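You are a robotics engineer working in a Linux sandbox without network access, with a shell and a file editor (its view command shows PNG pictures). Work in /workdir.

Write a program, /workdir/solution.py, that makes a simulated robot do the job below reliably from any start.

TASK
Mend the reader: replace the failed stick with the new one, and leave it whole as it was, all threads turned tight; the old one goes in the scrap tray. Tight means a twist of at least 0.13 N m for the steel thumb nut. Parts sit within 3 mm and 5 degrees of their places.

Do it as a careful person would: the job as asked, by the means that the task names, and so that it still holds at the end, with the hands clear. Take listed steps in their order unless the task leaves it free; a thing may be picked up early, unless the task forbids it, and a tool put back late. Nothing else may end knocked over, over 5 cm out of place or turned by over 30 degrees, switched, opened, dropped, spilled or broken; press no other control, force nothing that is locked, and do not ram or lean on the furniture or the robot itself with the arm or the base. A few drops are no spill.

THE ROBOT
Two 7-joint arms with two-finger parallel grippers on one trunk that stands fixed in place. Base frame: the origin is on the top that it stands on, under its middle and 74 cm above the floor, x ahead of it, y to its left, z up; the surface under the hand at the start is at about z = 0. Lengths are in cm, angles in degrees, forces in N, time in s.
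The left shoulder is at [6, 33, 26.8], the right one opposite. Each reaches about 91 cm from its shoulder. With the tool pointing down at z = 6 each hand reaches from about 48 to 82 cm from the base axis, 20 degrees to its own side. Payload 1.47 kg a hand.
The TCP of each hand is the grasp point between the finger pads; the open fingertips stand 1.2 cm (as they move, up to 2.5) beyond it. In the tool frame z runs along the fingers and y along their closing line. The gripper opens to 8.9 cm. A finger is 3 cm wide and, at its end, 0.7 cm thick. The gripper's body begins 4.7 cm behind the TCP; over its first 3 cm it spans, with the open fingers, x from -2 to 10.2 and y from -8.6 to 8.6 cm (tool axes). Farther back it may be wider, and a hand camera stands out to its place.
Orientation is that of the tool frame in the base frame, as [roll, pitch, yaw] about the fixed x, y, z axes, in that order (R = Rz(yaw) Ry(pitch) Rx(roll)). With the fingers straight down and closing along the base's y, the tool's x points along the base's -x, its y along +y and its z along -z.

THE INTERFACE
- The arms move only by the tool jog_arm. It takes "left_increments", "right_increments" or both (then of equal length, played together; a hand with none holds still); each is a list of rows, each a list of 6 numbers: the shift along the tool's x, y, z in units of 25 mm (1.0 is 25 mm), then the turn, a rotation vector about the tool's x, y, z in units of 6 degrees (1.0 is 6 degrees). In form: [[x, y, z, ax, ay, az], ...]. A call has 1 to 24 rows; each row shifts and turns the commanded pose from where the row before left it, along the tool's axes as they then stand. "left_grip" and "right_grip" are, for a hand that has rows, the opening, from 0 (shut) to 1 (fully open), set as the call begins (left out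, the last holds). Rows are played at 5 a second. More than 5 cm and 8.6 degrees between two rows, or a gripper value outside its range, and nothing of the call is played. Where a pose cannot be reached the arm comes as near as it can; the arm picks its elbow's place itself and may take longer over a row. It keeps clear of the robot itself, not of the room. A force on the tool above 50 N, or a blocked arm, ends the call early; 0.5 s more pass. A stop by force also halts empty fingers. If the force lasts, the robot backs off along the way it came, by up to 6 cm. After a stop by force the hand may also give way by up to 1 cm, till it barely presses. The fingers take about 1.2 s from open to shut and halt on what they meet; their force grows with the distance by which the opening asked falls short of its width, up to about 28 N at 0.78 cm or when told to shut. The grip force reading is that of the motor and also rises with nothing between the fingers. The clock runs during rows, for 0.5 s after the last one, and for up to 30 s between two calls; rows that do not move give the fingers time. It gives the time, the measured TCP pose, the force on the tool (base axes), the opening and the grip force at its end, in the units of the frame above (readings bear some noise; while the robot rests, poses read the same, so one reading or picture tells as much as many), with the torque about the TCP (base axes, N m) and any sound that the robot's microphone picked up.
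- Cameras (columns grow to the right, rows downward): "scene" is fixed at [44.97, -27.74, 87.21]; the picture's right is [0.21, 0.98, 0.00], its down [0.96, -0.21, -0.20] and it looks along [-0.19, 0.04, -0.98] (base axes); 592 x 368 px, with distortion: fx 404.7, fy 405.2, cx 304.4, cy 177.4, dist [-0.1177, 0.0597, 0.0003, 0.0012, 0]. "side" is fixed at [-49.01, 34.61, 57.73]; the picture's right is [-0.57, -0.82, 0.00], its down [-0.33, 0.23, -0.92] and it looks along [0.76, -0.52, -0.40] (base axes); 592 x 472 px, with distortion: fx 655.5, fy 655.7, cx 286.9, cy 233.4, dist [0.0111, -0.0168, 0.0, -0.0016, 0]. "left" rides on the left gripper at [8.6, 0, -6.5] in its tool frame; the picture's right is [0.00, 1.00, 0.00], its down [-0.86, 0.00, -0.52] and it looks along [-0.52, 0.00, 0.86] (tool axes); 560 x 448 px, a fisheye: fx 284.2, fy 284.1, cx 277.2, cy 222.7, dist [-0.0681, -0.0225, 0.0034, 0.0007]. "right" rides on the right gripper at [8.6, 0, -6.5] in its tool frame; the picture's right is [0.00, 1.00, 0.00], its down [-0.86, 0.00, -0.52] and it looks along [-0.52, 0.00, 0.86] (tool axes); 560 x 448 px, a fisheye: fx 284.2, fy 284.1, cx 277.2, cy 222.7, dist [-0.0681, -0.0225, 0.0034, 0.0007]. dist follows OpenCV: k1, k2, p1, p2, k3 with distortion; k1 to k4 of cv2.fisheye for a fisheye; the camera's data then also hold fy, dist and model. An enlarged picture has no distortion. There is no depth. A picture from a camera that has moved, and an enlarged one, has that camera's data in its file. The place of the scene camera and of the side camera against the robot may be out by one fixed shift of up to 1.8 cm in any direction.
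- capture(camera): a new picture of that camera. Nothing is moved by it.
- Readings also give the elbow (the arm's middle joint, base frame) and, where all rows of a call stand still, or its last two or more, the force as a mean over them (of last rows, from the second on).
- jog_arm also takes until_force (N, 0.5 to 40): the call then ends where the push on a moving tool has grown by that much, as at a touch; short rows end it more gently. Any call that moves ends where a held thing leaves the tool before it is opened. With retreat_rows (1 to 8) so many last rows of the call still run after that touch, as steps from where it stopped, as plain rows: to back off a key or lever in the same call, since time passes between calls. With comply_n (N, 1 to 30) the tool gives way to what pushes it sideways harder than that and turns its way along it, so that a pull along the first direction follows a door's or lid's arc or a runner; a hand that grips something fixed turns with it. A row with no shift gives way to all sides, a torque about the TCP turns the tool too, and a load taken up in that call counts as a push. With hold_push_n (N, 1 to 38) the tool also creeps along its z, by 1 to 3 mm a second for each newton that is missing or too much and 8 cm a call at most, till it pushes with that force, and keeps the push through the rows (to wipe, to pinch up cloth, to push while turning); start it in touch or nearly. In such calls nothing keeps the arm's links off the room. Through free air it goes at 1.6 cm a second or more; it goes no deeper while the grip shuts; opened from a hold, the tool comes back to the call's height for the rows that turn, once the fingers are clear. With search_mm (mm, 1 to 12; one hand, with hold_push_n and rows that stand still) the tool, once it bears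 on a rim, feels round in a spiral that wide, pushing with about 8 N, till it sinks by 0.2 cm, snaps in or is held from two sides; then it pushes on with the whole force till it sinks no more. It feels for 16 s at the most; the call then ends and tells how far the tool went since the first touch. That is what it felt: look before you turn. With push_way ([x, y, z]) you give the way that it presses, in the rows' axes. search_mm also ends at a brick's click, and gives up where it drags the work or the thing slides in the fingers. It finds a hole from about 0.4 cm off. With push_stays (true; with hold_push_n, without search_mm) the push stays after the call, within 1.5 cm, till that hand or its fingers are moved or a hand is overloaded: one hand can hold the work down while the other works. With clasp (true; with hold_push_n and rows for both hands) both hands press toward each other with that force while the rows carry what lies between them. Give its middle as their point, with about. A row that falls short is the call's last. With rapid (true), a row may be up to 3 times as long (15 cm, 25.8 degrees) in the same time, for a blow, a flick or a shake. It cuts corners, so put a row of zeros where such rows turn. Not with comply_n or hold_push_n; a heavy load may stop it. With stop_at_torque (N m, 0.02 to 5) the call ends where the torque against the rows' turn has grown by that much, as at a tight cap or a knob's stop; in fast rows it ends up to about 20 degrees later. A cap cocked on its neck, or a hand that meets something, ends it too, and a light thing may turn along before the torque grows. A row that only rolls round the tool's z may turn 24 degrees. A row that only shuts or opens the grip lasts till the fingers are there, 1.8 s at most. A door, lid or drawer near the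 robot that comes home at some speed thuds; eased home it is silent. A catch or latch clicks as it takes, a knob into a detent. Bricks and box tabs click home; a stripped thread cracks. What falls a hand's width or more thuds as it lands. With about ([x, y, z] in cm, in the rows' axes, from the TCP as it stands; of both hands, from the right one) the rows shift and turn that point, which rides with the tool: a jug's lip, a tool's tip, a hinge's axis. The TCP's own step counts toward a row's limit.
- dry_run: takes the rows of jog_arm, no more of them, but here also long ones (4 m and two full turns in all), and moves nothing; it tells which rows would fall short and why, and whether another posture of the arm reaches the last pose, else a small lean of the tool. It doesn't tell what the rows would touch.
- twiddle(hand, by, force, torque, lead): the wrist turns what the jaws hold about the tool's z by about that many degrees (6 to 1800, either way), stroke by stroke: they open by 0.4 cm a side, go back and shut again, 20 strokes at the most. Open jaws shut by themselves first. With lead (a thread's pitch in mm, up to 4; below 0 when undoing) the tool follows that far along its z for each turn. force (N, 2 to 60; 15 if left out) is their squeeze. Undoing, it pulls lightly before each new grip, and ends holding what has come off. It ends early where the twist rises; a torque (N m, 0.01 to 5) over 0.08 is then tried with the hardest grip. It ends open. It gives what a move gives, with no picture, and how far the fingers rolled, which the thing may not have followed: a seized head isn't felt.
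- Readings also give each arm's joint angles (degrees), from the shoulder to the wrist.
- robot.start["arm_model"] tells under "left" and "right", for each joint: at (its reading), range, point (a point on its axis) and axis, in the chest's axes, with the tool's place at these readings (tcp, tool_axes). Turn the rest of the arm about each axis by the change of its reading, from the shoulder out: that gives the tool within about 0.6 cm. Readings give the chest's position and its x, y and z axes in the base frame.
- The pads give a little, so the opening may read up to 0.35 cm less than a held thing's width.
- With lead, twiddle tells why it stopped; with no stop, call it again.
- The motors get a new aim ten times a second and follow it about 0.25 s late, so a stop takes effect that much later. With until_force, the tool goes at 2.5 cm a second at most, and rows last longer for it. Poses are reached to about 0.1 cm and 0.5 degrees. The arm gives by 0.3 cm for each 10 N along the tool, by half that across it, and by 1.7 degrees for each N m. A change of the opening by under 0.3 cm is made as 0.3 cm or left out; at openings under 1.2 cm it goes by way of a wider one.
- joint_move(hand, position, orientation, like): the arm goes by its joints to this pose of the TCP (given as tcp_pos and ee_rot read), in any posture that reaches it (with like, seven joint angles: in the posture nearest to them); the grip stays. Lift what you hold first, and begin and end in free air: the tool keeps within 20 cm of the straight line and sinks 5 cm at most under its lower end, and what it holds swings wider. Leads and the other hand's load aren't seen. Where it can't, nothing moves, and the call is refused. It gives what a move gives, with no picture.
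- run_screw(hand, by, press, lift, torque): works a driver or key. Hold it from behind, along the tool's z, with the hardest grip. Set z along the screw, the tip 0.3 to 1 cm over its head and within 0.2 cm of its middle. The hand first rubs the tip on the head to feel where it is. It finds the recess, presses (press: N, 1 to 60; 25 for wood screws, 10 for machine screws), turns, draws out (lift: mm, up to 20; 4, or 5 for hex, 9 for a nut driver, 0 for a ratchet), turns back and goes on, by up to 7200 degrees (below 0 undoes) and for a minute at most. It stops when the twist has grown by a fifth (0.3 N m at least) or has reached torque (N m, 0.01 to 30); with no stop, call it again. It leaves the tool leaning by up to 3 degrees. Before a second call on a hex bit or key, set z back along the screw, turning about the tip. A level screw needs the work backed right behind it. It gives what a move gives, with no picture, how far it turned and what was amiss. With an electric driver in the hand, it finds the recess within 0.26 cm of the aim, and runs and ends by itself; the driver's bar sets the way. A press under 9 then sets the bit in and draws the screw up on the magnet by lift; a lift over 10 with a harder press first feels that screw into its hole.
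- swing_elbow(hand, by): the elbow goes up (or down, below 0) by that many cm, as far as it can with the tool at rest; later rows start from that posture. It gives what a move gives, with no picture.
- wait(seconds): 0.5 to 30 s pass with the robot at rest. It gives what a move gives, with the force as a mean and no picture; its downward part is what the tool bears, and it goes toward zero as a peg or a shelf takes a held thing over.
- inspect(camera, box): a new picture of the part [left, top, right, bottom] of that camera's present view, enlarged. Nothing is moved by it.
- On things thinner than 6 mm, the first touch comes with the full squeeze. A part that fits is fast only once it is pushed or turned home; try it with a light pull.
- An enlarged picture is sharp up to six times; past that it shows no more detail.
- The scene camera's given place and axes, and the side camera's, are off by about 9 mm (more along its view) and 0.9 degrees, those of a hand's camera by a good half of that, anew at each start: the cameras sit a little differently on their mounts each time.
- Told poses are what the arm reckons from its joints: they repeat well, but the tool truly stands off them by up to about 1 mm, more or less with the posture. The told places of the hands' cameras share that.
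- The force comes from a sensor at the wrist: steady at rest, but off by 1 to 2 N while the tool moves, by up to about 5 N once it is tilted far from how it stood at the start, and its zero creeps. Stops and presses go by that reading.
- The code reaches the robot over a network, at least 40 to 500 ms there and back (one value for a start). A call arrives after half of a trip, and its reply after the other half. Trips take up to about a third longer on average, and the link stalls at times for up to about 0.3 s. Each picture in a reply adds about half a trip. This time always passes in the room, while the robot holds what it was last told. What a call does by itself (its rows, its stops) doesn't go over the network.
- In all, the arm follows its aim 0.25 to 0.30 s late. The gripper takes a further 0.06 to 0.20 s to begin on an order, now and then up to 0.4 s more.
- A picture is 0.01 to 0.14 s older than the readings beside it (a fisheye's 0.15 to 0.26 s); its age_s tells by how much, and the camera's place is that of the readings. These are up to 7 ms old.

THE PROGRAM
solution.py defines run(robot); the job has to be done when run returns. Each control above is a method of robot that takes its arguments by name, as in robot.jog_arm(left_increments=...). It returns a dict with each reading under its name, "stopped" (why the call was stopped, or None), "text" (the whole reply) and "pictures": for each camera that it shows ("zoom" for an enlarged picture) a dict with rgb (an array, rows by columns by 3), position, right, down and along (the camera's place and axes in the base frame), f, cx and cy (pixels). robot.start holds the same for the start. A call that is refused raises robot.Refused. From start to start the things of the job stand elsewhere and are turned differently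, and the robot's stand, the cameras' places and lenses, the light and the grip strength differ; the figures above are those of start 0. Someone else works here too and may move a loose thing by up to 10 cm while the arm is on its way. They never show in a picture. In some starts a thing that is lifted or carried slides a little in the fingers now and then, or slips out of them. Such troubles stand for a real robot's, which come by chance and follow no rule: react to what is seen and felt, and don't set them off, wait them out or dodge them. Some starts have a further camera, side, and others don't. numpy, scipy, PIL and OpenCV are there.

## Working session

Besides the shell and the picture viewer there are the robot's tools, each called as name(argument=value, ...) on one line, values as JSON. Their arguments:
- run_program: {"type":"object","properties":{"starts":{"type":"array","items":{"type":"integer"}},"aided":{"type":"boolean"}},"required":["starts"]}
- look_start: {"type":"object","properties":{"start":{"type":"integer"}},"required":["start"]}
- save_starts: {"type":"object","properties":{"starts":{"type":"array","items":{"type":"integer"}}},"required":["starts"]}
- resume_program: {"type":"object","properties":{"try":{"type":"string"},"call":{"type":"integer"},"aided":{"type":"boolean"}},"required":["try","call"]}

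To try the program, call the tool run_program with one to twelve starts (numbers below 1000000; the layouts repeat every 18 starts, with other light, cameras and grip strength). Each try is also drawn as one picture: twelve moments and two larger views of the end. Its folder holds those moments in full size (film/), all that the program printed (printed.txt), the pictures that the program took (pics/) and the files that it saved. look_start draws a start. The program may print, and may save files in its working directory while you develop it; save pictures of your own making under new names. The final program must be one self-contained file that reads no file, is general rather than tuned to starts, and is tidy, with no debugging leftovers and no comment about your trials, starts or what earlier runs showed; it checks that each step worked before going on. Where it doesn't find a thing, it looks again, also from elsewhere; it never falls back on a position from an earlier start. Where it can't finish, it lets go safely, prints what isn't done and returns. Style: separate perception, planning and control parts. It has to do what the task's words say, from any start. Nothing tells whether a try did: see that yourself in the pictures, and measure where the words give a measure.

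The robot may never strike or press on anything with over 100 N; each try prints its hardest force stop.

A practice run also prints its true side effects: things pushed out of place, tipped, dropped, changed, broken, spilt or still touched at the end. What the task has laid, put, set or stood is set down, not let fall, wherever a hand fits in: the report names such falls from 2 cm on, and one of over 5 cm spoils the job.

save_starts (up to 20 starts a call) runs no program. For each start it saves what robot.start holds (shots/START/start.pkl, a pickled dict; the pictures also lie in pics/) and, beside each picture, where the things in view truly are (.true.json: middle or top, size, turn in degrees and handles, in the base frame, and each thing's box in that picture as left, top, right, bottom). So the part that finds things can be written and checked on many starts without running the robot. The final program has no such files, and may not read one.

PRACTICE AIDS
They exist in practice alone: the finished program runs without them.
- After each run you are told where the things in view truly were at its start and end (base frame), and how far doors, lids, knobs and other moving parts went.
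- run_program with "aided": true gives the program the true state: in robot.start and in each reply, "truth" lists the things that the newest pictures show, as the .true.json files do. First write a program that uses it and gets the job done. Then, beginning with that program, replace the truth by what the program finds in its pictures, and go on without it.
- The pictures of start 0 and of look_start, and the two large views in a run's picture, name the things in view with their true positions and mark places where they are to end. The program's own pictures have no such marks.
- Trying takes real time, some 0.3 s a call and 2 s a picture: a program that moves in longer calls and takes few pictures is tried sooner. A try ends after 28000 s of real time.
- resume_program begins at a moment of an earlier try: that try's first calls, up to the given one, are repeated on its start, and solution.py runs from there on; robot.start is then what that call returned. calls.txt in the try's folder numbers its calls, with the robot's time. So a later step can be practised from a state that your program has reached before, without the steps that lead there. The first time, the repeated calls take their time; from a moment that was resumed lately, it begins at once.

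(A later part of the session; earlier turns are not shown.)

View /workdir/dev/m.png

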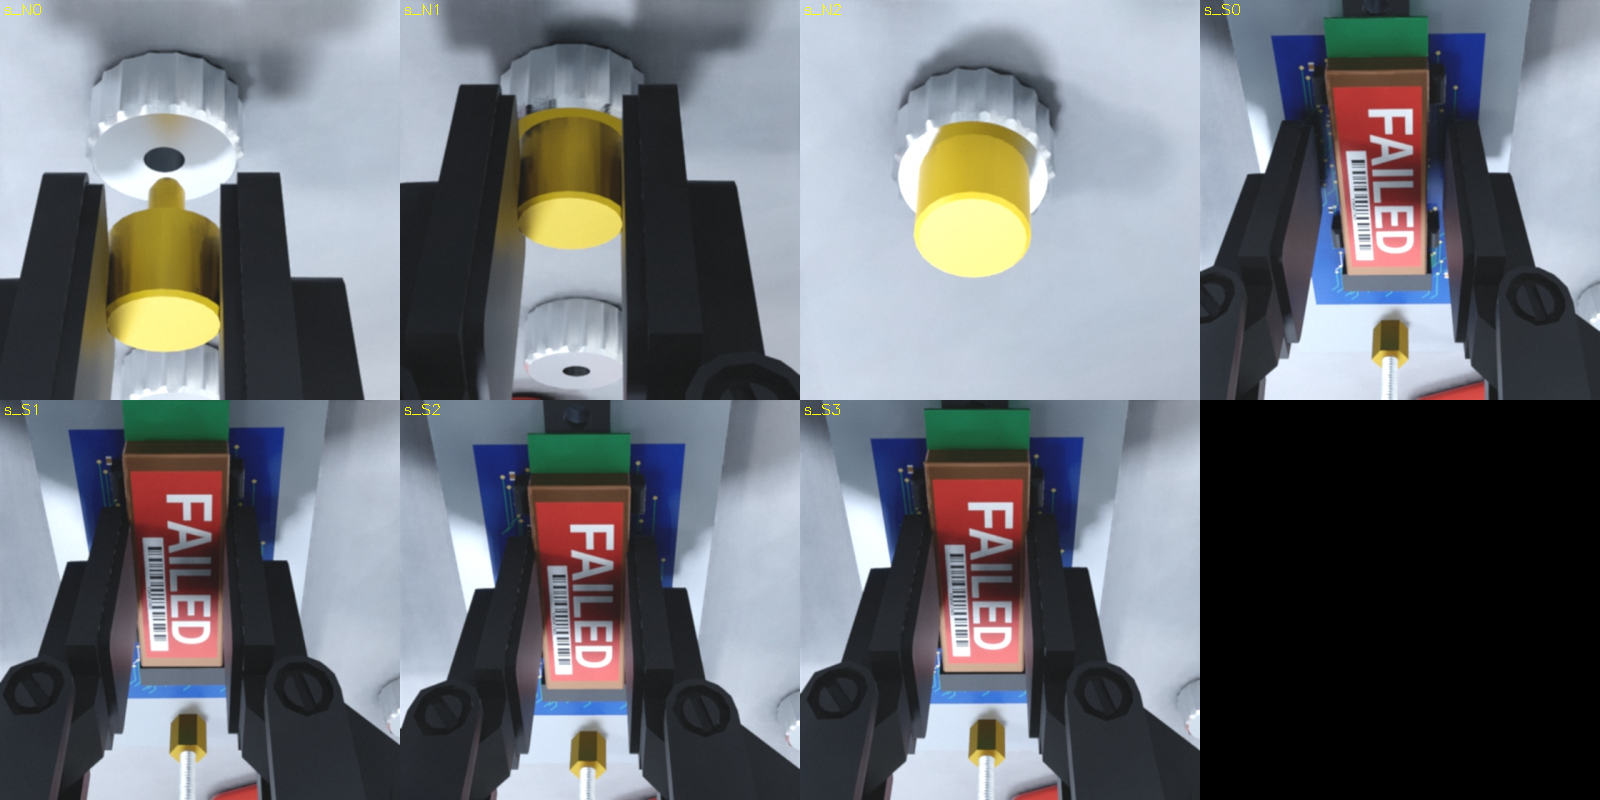

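```bash
cd /workdir; ls; cat dev/lib.py; cat solution.py
```

```text
dev
pics
runs
shots
solution.py
start0
import numpy as np, cv2, pickle, json
from scipy.spatial.transform import Rotation as Rot
np.set_printoptions(precision=3,suppress=True,linewidth=160)
def rz(d): return Rot.from_euler('z',d,degrees=True).as_matrix()
def ry(d): return Rot.from_euler('y',d,degrees=True).as_matrix()
def rx(d): return Rot.from_euler('x',d,degrees=True).as_matrix()
def tool(az,tilt=0):
    """camera side (tool x) toward azimuth az; tilt>0 leans the wrist toward the camera side, <0 away from it"""
    return rz(az)@ry(tilt)@np.diag([1.,-1,-1])
class Bot:
    def __init__(s,robot):
        s.r=robot; s.last=dict(robot.start); s.shots=[]; s.truth=robot.start.get('truth')
    def call(s,name,**k):
        r=getattr(s.r,name)(**k)
        for a,b in r.items(): s.last[a]=b
        if r.get('truth'): s.truth=r['truth']
        return r
    def pose(s,h):
        return np.array(s.last[h+'_tcp_pos']),Rot.from_euler('xyz',s.last[h+'_ee_rot'],degrees=True).as_matrix()
    def rows(s,p0,R0,p1,R1,step=3.,astep=7.,turn=None):
        rv=Rot.from_matrix(R0.T@R1).as_rotvec() if turn is None else turn
        n=int(max(1,np.ceil(np.linalg.norm(p1-p0)/step),np.ceil(np.degrees(np.linalg.norm(rv))/astep)))
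        out=[];R=R0;dR=Rot.from_rotvec(rv/n).as_matrix()
        for i in range(n):
            out.append(list(R.T@(p1-p0)/n/2.5)+list(np.degrees(rv)/n/6)); R=R@dR
        return [[float(x) for x in r] for r in out]
    def go(s,h,p=None,R=None,grip=None,step=3.,astep=7.,fine=0,**k):
        p0,R0=s.pose(h); p=p0 if p is None else np.array(p,float); R=R0 if R is None else R
        rows=s.rows(p0,R0,p,R,step,astep)
        for i in range(0,len(rows),24):
            kw={h+'_increments':rows[i:i+24]}
            if grip is not None: kw[h+'_grip']=grip
            r=s.call('jog_arm',**kw,**k)
            if r['stopped']: print('  STOP',h,r['stopped']); return r
        for _ in range(fine):
            r=s.go(h,p,R)
        return r
    def grip(s,h,w,n=1):
        return s.call('jog_arm',**{h+'_increments':[[0]*6]*n,h+'_grip':float(w)/8.9})
    def jm(s,h,p,R,like=None):
        k={} if like is None else {'like':[float(x) for x in like]}
        return s.call('joint_move',hand=h,position=[float(x) for x in p],orientation=[float(x) for x in Rot.from_matrix(R).as_euler('xyz',degrees=True)],**k)
    def say(s,h,tag=''):
        L=s.last
        print(tag,h[0],'t',L['time_s'],'p',L[h+'_tcp_pos'],'r',L[h+'_ee_rot'],'F',L[h+'_force'],'T',L[h+'_wrist_torque'],'w',L[h+'_grip_width'],'ff',L[h+'_finger_force'],'q',L[h+'_joint angles'])
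    def extra(s,r):
        ls=[l for l in r['text'].split('\n') if not l.startswith(('left_','right_','time_s','chest'))]
        if ls: print('   >>',' | '.join(ls))
    def thing(s,name):
        return [t for t in s.truth if t['name']==name and 'centre' in t]
    def show(s,*names):
        for t in s.truth:
            if t['name'] in names and 'centre' in t: print('   T',t['name'],t['centre'],t['yaw'],t['tilt'],t['foot_top_z'])
    def snap(s,cam,tag,box=None):
        r=s.call('capture',camera=cam) if box is None else s.call('inspect',camera=cam,box=[int(x) for x in box])
        pic=r['pictures'][cam if box is None else 'zoom']
        rec=dict(pic=pic,tag=tag,cam=cam,truth=r.get('truth'),state={k:v for k,v in s.last.items() if k.startswith(('left_','right_'))})
        s.shots.append(rec)
        cv2.imwrite(f's_{tag}.png',pic['rgb'][:,:,::-1])
        pickle.dump(s.shots,open('shots.pkl','wb'))
        if box is None: s.last['cam_'+cam]=pic
        return pic
    def zoom(s,cam,tag,P,rad):
        if cam in('left','right'):
            p,R=s.pose(cam); c=dict(s.hand0); c.update(position=p+R@[8.6,0,-6.5],right=R@[0,1,0],down=R@[-0.856,0,-0.517],along=R@[-0.517,0,0.856])
        else: c=s.cams[cam]
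        uv=project(c,np.array([P],float))[0]; d=np.linalg.norm(np.array(P)-c['position']); r=rad/d*c['f']
        H,Wd=c["rgb"].shape[:2]; return s.snap(cam,tag,np.clip([uv[0]-r,uv[1]-r*.8,uv[0]+r,uv[1]+r*.8],0,[Wd,H,Wd,H]))
    def setcams(s,start):
        s.cams=pickle.load(open(f'/workdir/shots/{start}/start.pkl','rb'))['pictures']; s.hand0=s.cams['left']
def project(c,P):
    Q=(P-c['position'])@np.array([c['right'],c['down'],c['along']]).T
    x,y=Q[:,0]/Q[:,2],Q[:,1]/Q[:,2]; m=c.get('model'); d=c.get('dist')
    if m=='fisheye':
        r=np.hypot(Q[:,0],Q[:,1])+1e-12; t=np.arctan2(r,Q[:,2]); td=t*(1+d[0]*t**2+d[1]*t**4+d[2]*t**6+d[3]*t**8); x,y=Q[:,0]/r*td,Q[:,1]/r*td
    elif m=='radial':
        r2=x*x+y*y; k=1+d[0]*r2+d[1]*r2**2+d[4]*r2**3
        x,y=x*k+2*d[2]*x*y+d[3]*(r2+2*x*x),y*k+d[2]*(r2+2*y*y)+2*d[3]*x*y
    return np.c_[c['f']*x+c['cx'],c.get('fy',c['f'])*y+c['cy']]
Z=[[0.]*6]
def tipz(w): return 1.2+np.sqrt(5.5**2-(w/2-.9)**2)-4.2
class Kin:
    def __init__(s,m,chest):
        s.q0=np.radians(m['at']); s.lim=np.radians(m['range']); s.pt=np.array(m['point'])+chest; s.ax=np.array(m['axis']); s.ax/=np.linalg.norm(s.ax,axis=1)[:,None]
        s.tcp=np.array(m['tcp'])+chest; s.R=np.array(m['tool_axes']).T
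    def fk(s,q):
        R=np.eye(3);t=np.zeros(3);P=[];A=[]
        Rs=Rot.from_rotvec(s.ax*(q-s.q0)[:,None]).as_matrix()
        for i in range(7):
            P.append(R@s.pt[i]+t);A.append(R@s.ax[i])
            t=t+R@(s.pt[i]-Rs[i]@s.pt[i]);R=R@Rs[i]
        return R@s.tcp+t,R@s.R,np.array(P),np.array(A)
    def ik(s,q,p,R,n=30):
        q=q.copy()
        for _ in range(n):
            t,Rc,P,A=s.fk(q); e=np.r_[(p-t)/20,Rot.from_matrix(R@Rc.T).as_rotvec()]
            if np.linalg.norm(e)<1e-4: break
            J=np.vstack([np.cross(A,t-P).T/20,A.T]); d=J.T@np.linalg.solve(J@J.T+1e-4*np.eye(6),e)
            q+=d*min(1,.3/np.abs(d).max())
        return q,np.linalg.norm(e)
def mv(b,h,p=None,R=None,grip=None,step=3.,astep=7.,fine=0,**k):
    """checked move; picks the turn's way by joint 7"""
    p0,R0=b.pose(h); p=p0 if p is None else np.array(p,float); R=R0 if R is None else R
    rv=Rot.from_matrix(R0.T@R).as_rotvec(); a=np.linalg.norm(rv)
    if a>.3:
        K=b.kin[h]; best=[]
        for v in (rv,rv*(1-2*np.pi/a)):
            q=np.radians(b.last[h+'_joint angles'])
            for f in np.linspace(0,1,25)[1:]: q,_=K.ik(q,p0+f*(p-p0),R0@Rot.from_rotvec(v*f).as_matrix())
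            best.append(abs(q[6]))
        if best[0]>np.radians(172) and best[1]<best[0]: rv=rv*(1-2*np.pi/a)
    rows=b.rows(p0,R0,p,R,step,astep,turn=rv)
    for i in range(0,len(rows),24):
        kw={h+'_increments':rows[i:i+24]}
        if grip is not None: kw[h+'_grip']=grip/8.9
        r=b.call('jog_arm',**kw,**k)
        if r['stopped']:
            print('  STOP',h,r['stopped'][:90])
            if not k: raise RuntimeError('stopped')
            return r
    for _ in range(fine): r=b.go(h,p,R)
    p1,R1=b.pose(h)
    if not k and (np.linalg.norm(p1-p)>.5 or Rot.from_matrix(R1.T@R).magnitude()>.05):
        b.say(h,'NOT THERE'); b.extra(r); print(p); raise RuntimeError('not there')
    return r
def mk(robot,start):
    b=Bot(robot); b.setcams(start); s=pickle.load(open(f'/workdir/shots/{start}/start.pkl','rb'))
    b.kin={h:Kin(s['arm_model'][h],np.array([0,0,26.8])) for h in ('left','right')}
    return b
import sys; sys.path.insert(0,'/workdir/dev')
from lib import *
import time
def run(robot):
    b=mk(robot,1); t0=time.time()
    c=np.array([33.0,-3.1,0]); yaw=-117; W=lambda x,y,z: c+rz(yaw)@[x,y,z]
    tip=lambda P,R: P-R[:,2]*2.42
    mv(b,'right',W(5,0,12),fine=1); mv(b,'right',[34,-28,22],tool(yaw))
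    h='left'; p,R=b.pose(h); d=np.array([40.1,-6.7,0])-W(-4.15,0,0)
    p0=tip(W(-4.3,0,2.1),R)
    mv(b,h,p0+[0,0,4]); mv(b,h,p0+d+[0,0,4]); mv(b,h,p0+d+[0,0,.8],fine=1); b.zoom(h,'N0',[40.1,-6.7,1.5],2.5)
    r=mv(b,h,p0+d+[0,0,-.8],step=.15,until_force=4); b.say(h); print(p0+d); b.zoom(h,'N1',[40.1,-6.7,1.5],2.5)
    b.grip(h,2.6,2); mv(b,h,p0+d+[0,0,5]); b.zoom(h,'N2',[40.1,-6.7,1.5],2.5); b.show('retaining plug','steel thumb nut')
    R=tool(yaw+180)
    mv(b,h,W(0.2,0,9),R,grip=3.2); mv(b,h,W(0.2,0,4.0),R,step=.8,until_force=5); mv(b,h,W(0.2,0,4.0),R); b.zoom(h,'S0',W(0,0,2),4)
    b.grip(h,0,2); b.say(h)
    def slide(s,n):
        for i in range(n):
            r=b.call('jog_arm',left_increments=[[s/2.5,0,0,0,0,0]]+Z*2); print(np.round(rz(-yaw)@r['left_force'],1),np.round(rz(-yaw)@(r['left_tcp_pos']-c),2),r.get('heard'))
    slide(.12,6); b.zoom(h,'S1',W(0,0,2),4); b.show('reader base','failed stick')
    slide(-.1,13); b.zoom(h,'S2',W(0,0,2),4); b.show('reader base','failed stick')
    slide(.1,10); b.zoom(h,'S3',W(0,0,2),4); b.show('reader base','failed stick')
```

```bash
cd /workdir; ls runs; cat dev/truth.py dev/mont.py; python3 -c "
import json
d=json.load(open('shots/1/pics/000_scene.true.json'));print(json.dumps(d)[:5000])"
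```

```text
002_start0
003_start1
004_start1
005_start1
006_start1
007_start1
008_start1
009_start1
010_start1
011_start1
012_start1
013_start1
014_start1
015_start1
016_start1
017_start1
018_start1
019_start1
import json,glob,sys
def things(i):
    out={}
    for f in sorted(glob.glob(f'/workdir/shots/{i}/pics/*.true.json')):
        for t in json.load(open(f))['things']:
            key=(t['name'],tuple(t.get('centre',t.get('top'))))
            out[key]=t
    return list(out.values())
if __name__=='__main__':
  names=set()
  for i in range(18):
    print('---',i)
    oth=set()
    for t in things(i):
        if t['name'] in('reader base','new stick','scrap tray','reader leaflet','failed stick','fan hood') and 'centre' in t:
            print('  ',t['name'],t['centre'],t['size'],t['yaw'])
        elif 'centre' in t: oth.add(t['name'])
    print('  ',sorted(oth))
import sys,cv2,numpy as np,os
def mont(files,out,cols=3,w=592,h=476):
    ims=[]
    for f in files:
        im=cv2.imread(f)
        s=min(w/im.shape[1],h/im.shape[0])
        im=cv2.resize(im,None,fx=s,fy=s,interpolation=cv2.INTER_CUBIC if s>1 else cv2.INTER_AREA)
        c=np.zeros((h,w,3),np.uint8); c[:im.shape[0],:im.shape[1]]=im[:h,:w]
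        cv2.putText(c,os.path.basename(f)[:-4],(3,14),0,0.5,(0,255,255),1)
        ims.append(c)
    while len(ims)%cols: ims.append(np.zeros((h,w,3),np.uint8))
    cv2.imwrite(out,np.vstack([np.hstack(ims[i:i+cols]) for i in range(0,len(ims),cols)]))
if __name__=='__main__':
    a=sys.argv[1:]
    out=a[0]; cols=int(a[1]); w,h=map(int,a[2].split('x'))
    mont(a[3:],out,cols,w,h)
{"time_s": 0.0, "things": [{"name": "reader base", "centre": [32.9, -3.1, 2.0], "size": [18.8, 6.6, 3.9], "yaw": -117.0, "tilt": 0, "foot_top_z": [0.0, 3.9], "box": [224, 161, 318, 228]}, {"name": "heat sink", "centre": [32.9, -3.1, 3.1], "size": [18.0, 4.4, 1.7], "yaw": -117.0, "tilt": 0, "foot_top_z": [2.2, 3.9], "box": [227, 163, 314, 220]}, {"name": "fan hood", "centre": [32.9, -3.1, 3.8], "size": [18.0, 4.8, 2.4], "yaw": -117.0, "tilt": 0, "foot_top_z": [2.6, 5.0], "box": [229, 165, 313, 216]}, {"name": "new stick", "centre": [20.9, -22.6, 0.4], "size": [2.2, 0.8, 8.2], "yaw": -9.0, "tilt": 90, "foot_top_z": [0.0, 0.8], "box": [347, 243, 389, 261]}, {"name": "steel thumb nut", "centre": [36.5, 4.0, 3.5], "size": [2.2, 2.2, 1.1], "yaw": -117.0, "tilt": 0, "foot_top_z": [2.9, 4.0], "box": [230, 167, 241, 178]}, {"name": "steel thumb nut", "centre": [29.2, -10.2, 3.5], "size": [2.2, 2.2, 1.1], "yaw": -117.0, "tilt": 0, "foot_top_z": [2.9, 4.0], "box": [300, 200, 311, 213]}, {"name": "scrap tray", "top": [30.0, -23.3, 0.4], "size": [12.2, 6.7], "yaw": -90.0}, {"name": "side panel", "centre": [38.5, 26.7, 5.8], "size": [19.1, 0.3, 10.9], "yaw": -90.0, "tilt": 3, "foot_top_z": [0.4, 11.3], "box": [69, 144, 177, 170]}, {"name": "side panel", "centre": [42.1, 26.7, 5.8], "size": [19.1, 0.3, 10.9], "yaw": -90.0, "tilt": 3, "foot_top_z": [0.4, 11.3], "box": [72, 128, 179, 154]}, {"name": "red thumb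 nut", "centre": [28.5, 18.2, 0.6], "size": [2.2, 2.2, 1.1], "yaw": -90.0, "tilt": 0, "foot_top_z": [0.0, 1.1], "box": [162, 208, 173, 219]}, {"name": "side panel holder", "centre": [40.0, 26.7, 0.8], "size": [20.6, 6.2, 1.6], "yaw": -90.0, "tilt": 0, "foot_top_z": [0.0, 1.6], "box": [86, 148, 184, 177]}, {"name": "red thumb nut", "centre": [28.5, 23.7, 0.6], "size": [2.2, 2.2, 1.1], "yaw": -90.0, "tilt": 0, "foot_top_z": [0.0, 1.1], "box": [136, 208, 147, 219]}, {"name": "backup cell", "centre": [19.5, 19.2, 2.5], "size": [1.8, 1.8, 5.0], "yaw": -90.0, "tilt": 0, "foot_top_z": [0.0, 5.0], "box": [146, 248, 162, 262]}, {"name": "scrap tray", "centre": [30.0, -23.3, 1.1], "size": [13.0, 7.5, 2.2], "yaw": -90.0, "tilt": 0, "foot_top_z": [0.0, 2.2], "box": [337, 188, 403, 226]}, {"name": "case fan", "centre": [20.5, 25.7, 2.9], "size": [1.5, 5.0, 5.0], "yaw": -90.0, "tilt": 0, "foot_top_z": [0.4, 5.4], "box": [112, 233, 131, 263]}, {"name": "red thumb nut", "centre": [28.5, 29.2, 0.6], "size": [2.2, 2.2, 1.1], "yaw": -90.0, "tilt": 0, "foot_top_z": [0.0, 1.1], "box": [110, 208, 122, 219]}]}
```

```bash
cd /workdir; ls runs/008_start1 runs/012_start1 runs/017_start1 runs/019_start1 runs/013_start1| grep -v '^$' | tr '\n' ' '; python3 dev/mont.py dev/m.png 2 800x560 shots/1/pics/000_scene.png shots/1/pics/000_left.png shots/1/pics/000_right.png start0/pics/000_side.png
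```

```text
runs/008_start1: calls.txt film film.png pics printed.txt s_g0.png s_g1.png s_g2.png s_g3.png s_g4.png s_g5.png s_g6.png s_gz0.png s_gz1.png s_gz2.png s_gz3.png s_gz4.png s_gz5.png s_gz6.png s_leftn0.png s_leftn1.png s_rightn0.png s_rightn1.png shots.pkl solution.py runs/012_start1: calls.txt film film.png pics printed.txt s_A00.png s_A01.png s_A10.png s_B00.png s_B01.png s_B10.png s_C00.png s_C01.png s_C10.png s_C20.png s_C21.png s_C22.png s_C30.png s_H0.png s_H1.png s_H2.png s_H3.png s_H4.png s_H5.png s_H6.png s_S0.png s_S1.png s_S2.png s_S3.png s_S4.png s_S5.png s_S6.png shots.pkl solution.py runs/013_start1: calls.txt film film.png pics printed.txt s_P0.png s_P1.png s_P2.png shots.pkl solution.py runs/017_start1: calls.txt film film.png pics printed.txt s_P0.png s_P2.png s_P3.png shots.pkl solution.py runs/019_start1: calls.txt film film.png pics printed.txt s_N0.png s_N1.png s_N2.png s_S0.png s_S1.png s_S2.png s_S3.png shots.pkl solution.py 
```

View /workdir/dev/m.png

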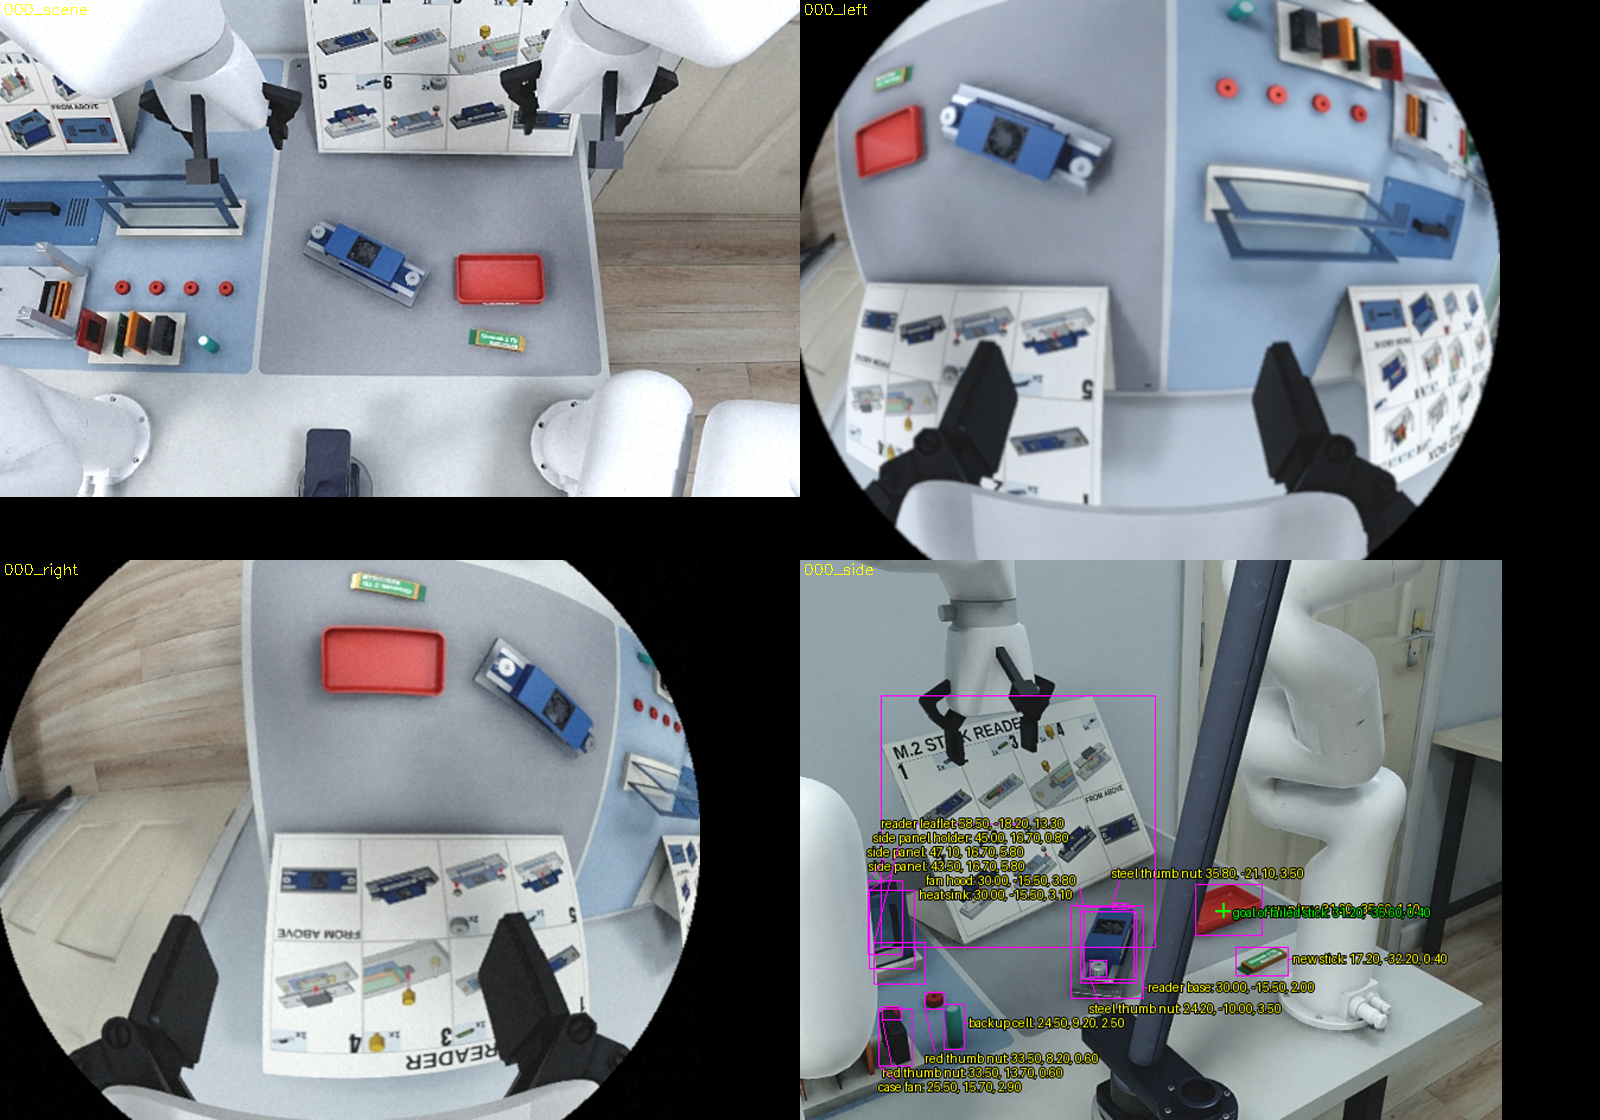

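```bash
cd /workdir/runs; python3 ../dev/mont.py ../dev/m.png 3 620x500 012_start1/s_C00.png 012_start1/s_C01.png 012_start1/s_C10.png 012_start1/s_C20.png 012_start1/s_C21.png 012_start1/s_C22.png 012_start1/s_C30.png 019_start1/s_S0.png 019_start1/s_S2.png; cat 019_start1/printed.txt | tail -50
```

```text
  STOP left stopped in row 11 (left hand): the force on the tool changed by as much as was asked; the 
 l t 636.9 p [40.52, -6.0, 3.89] r [-179.9, 15.0, 63.2] F [-0.8, -0.3, 1.1] T [0.02, -0.13, 0.02] w 1.47 ff 27.8 q [10.0, 29.3, 35.1, 121.4, -3.5, 30.3, 107.1]
[40.454 -6.009  4.438]
   T retaining plug [40.2, -6.7, 1.3] -116.0 0 [0.2, 2.3]
   T steel thumb nut [40.2, -6.7, 0.6] -96.0 0 [0.0, 1.1]
   T steel thumb nut [36.3, -14.0, 0.6] -97.0 0 [0.0, 1.1]
 l t 650.2 p [32.91, -3.31, 4.0] r [-180.0, -0.1, 62.7] F [-1.7, 1.1, 0.4] T [0.01, -0.1, 0.03] w 2.2 ff 27.6 q [21.1, 18.4, 31.7, 132.0, -17.7, 33.5, 129.1]
[ 0.4 -0.3  0.4] [ 0.13 -0.01  4.02] None
[ 0.2 -1.1  0.3] [-0.02 -0.01  3.98] None
[ 1.5 -0.1  0.7] [-0.09  0.01  4.06] None
[ 3.5 -0.3  0.6] [-0.09  0.01  4.06] None
[4.5 0.4 0.3] [-0.12 -0.01  4.08] None
[ 4.9 -0.6  0.8] [-0.2  -0.05  4.11] None
   T reader base [33.0, -3.0, 2.0] -117.0 0 [0.0, 3.9]
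   T failed stick [33.2, -2.8, 1.9] -28.0 90 [1.5, 2.4]
[ 3.4 -0.8  1.2] [-0.22 -0.02  4.02] None
[ 2.4 -1.7  0.6] [-0.23  0.01  3.99] None
[ 1.2 -1.3  0.5] [-0.22  0.02  3.99] None
[ 0.2 -0.9  0.5] [-0.08 -0.02  4.05] None
[ 0.2 -0.9  0.5] [ 0.03 -0.01  3.99] None
[-0.4 -2.5  0.6] [0.07 0.01 3.98] None
[ 0.5 -1.6  0.4] [0.16 0.01 4.02] None
[-1.4 -0.5  0.5] [ 0.27 -0.02  4.01] None
[-2.1 -1.   0.4] [ 0.27 -0.01  3.98] None
[-3.4 -1.   0.5] [ 0.34 -0.01  4.03] None
[-4.1 -0.8  0.5] [0.38 0.01 4.  ] None
[-3.6 -0.8  0.3] [ 0.58 -0.01  4.04] None
[-4.2 -0.8  0.4] [ 0.63 -0.    4.02] None
   T reader base [32.9, -3.3, 2.0] -117.0 0 [0.0, 3.9]
   T failed stick [32.8, -3.5, 1.8] -27.0 90 [1.4, 2.2]
[-3.2 -1.4  1. ] [0.62 0.01 3.99] None
[-0.9 -1.   0.5] [0.62 0.   4.04] None
[ 0.1 -0.9  0.3] [ 0.52 -0.06  4.  ] None
[ 0.7 -2.   0.2] [0.49 0.01 3.99] None
[ 0.3 -1.5  0.3] [ 0.33 -0.01  4.04] None
[ 0.2 -0.8  0.3] [ 0.21 -0.06  4.04] None
[ 1.6 -1.2  0.2] [ 0.13 -0.    4.02] None
[ 2.1 -1.2  0.4] [ 0.13 -0.    4.02] None
[ 4.3 -1.   0.2] [ 0.08 -0.    4.05] None
[ 4.5 -0.9  0.3] [ 0.01 -0.02  4.06] None
   T reader base [32.9, -3.2, 2.0] -117.0 0 [0.0, 3.9]
   T failed stick [33.1, -3.0, 1.9] -27.0 90 [1.5, 2.3]
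```

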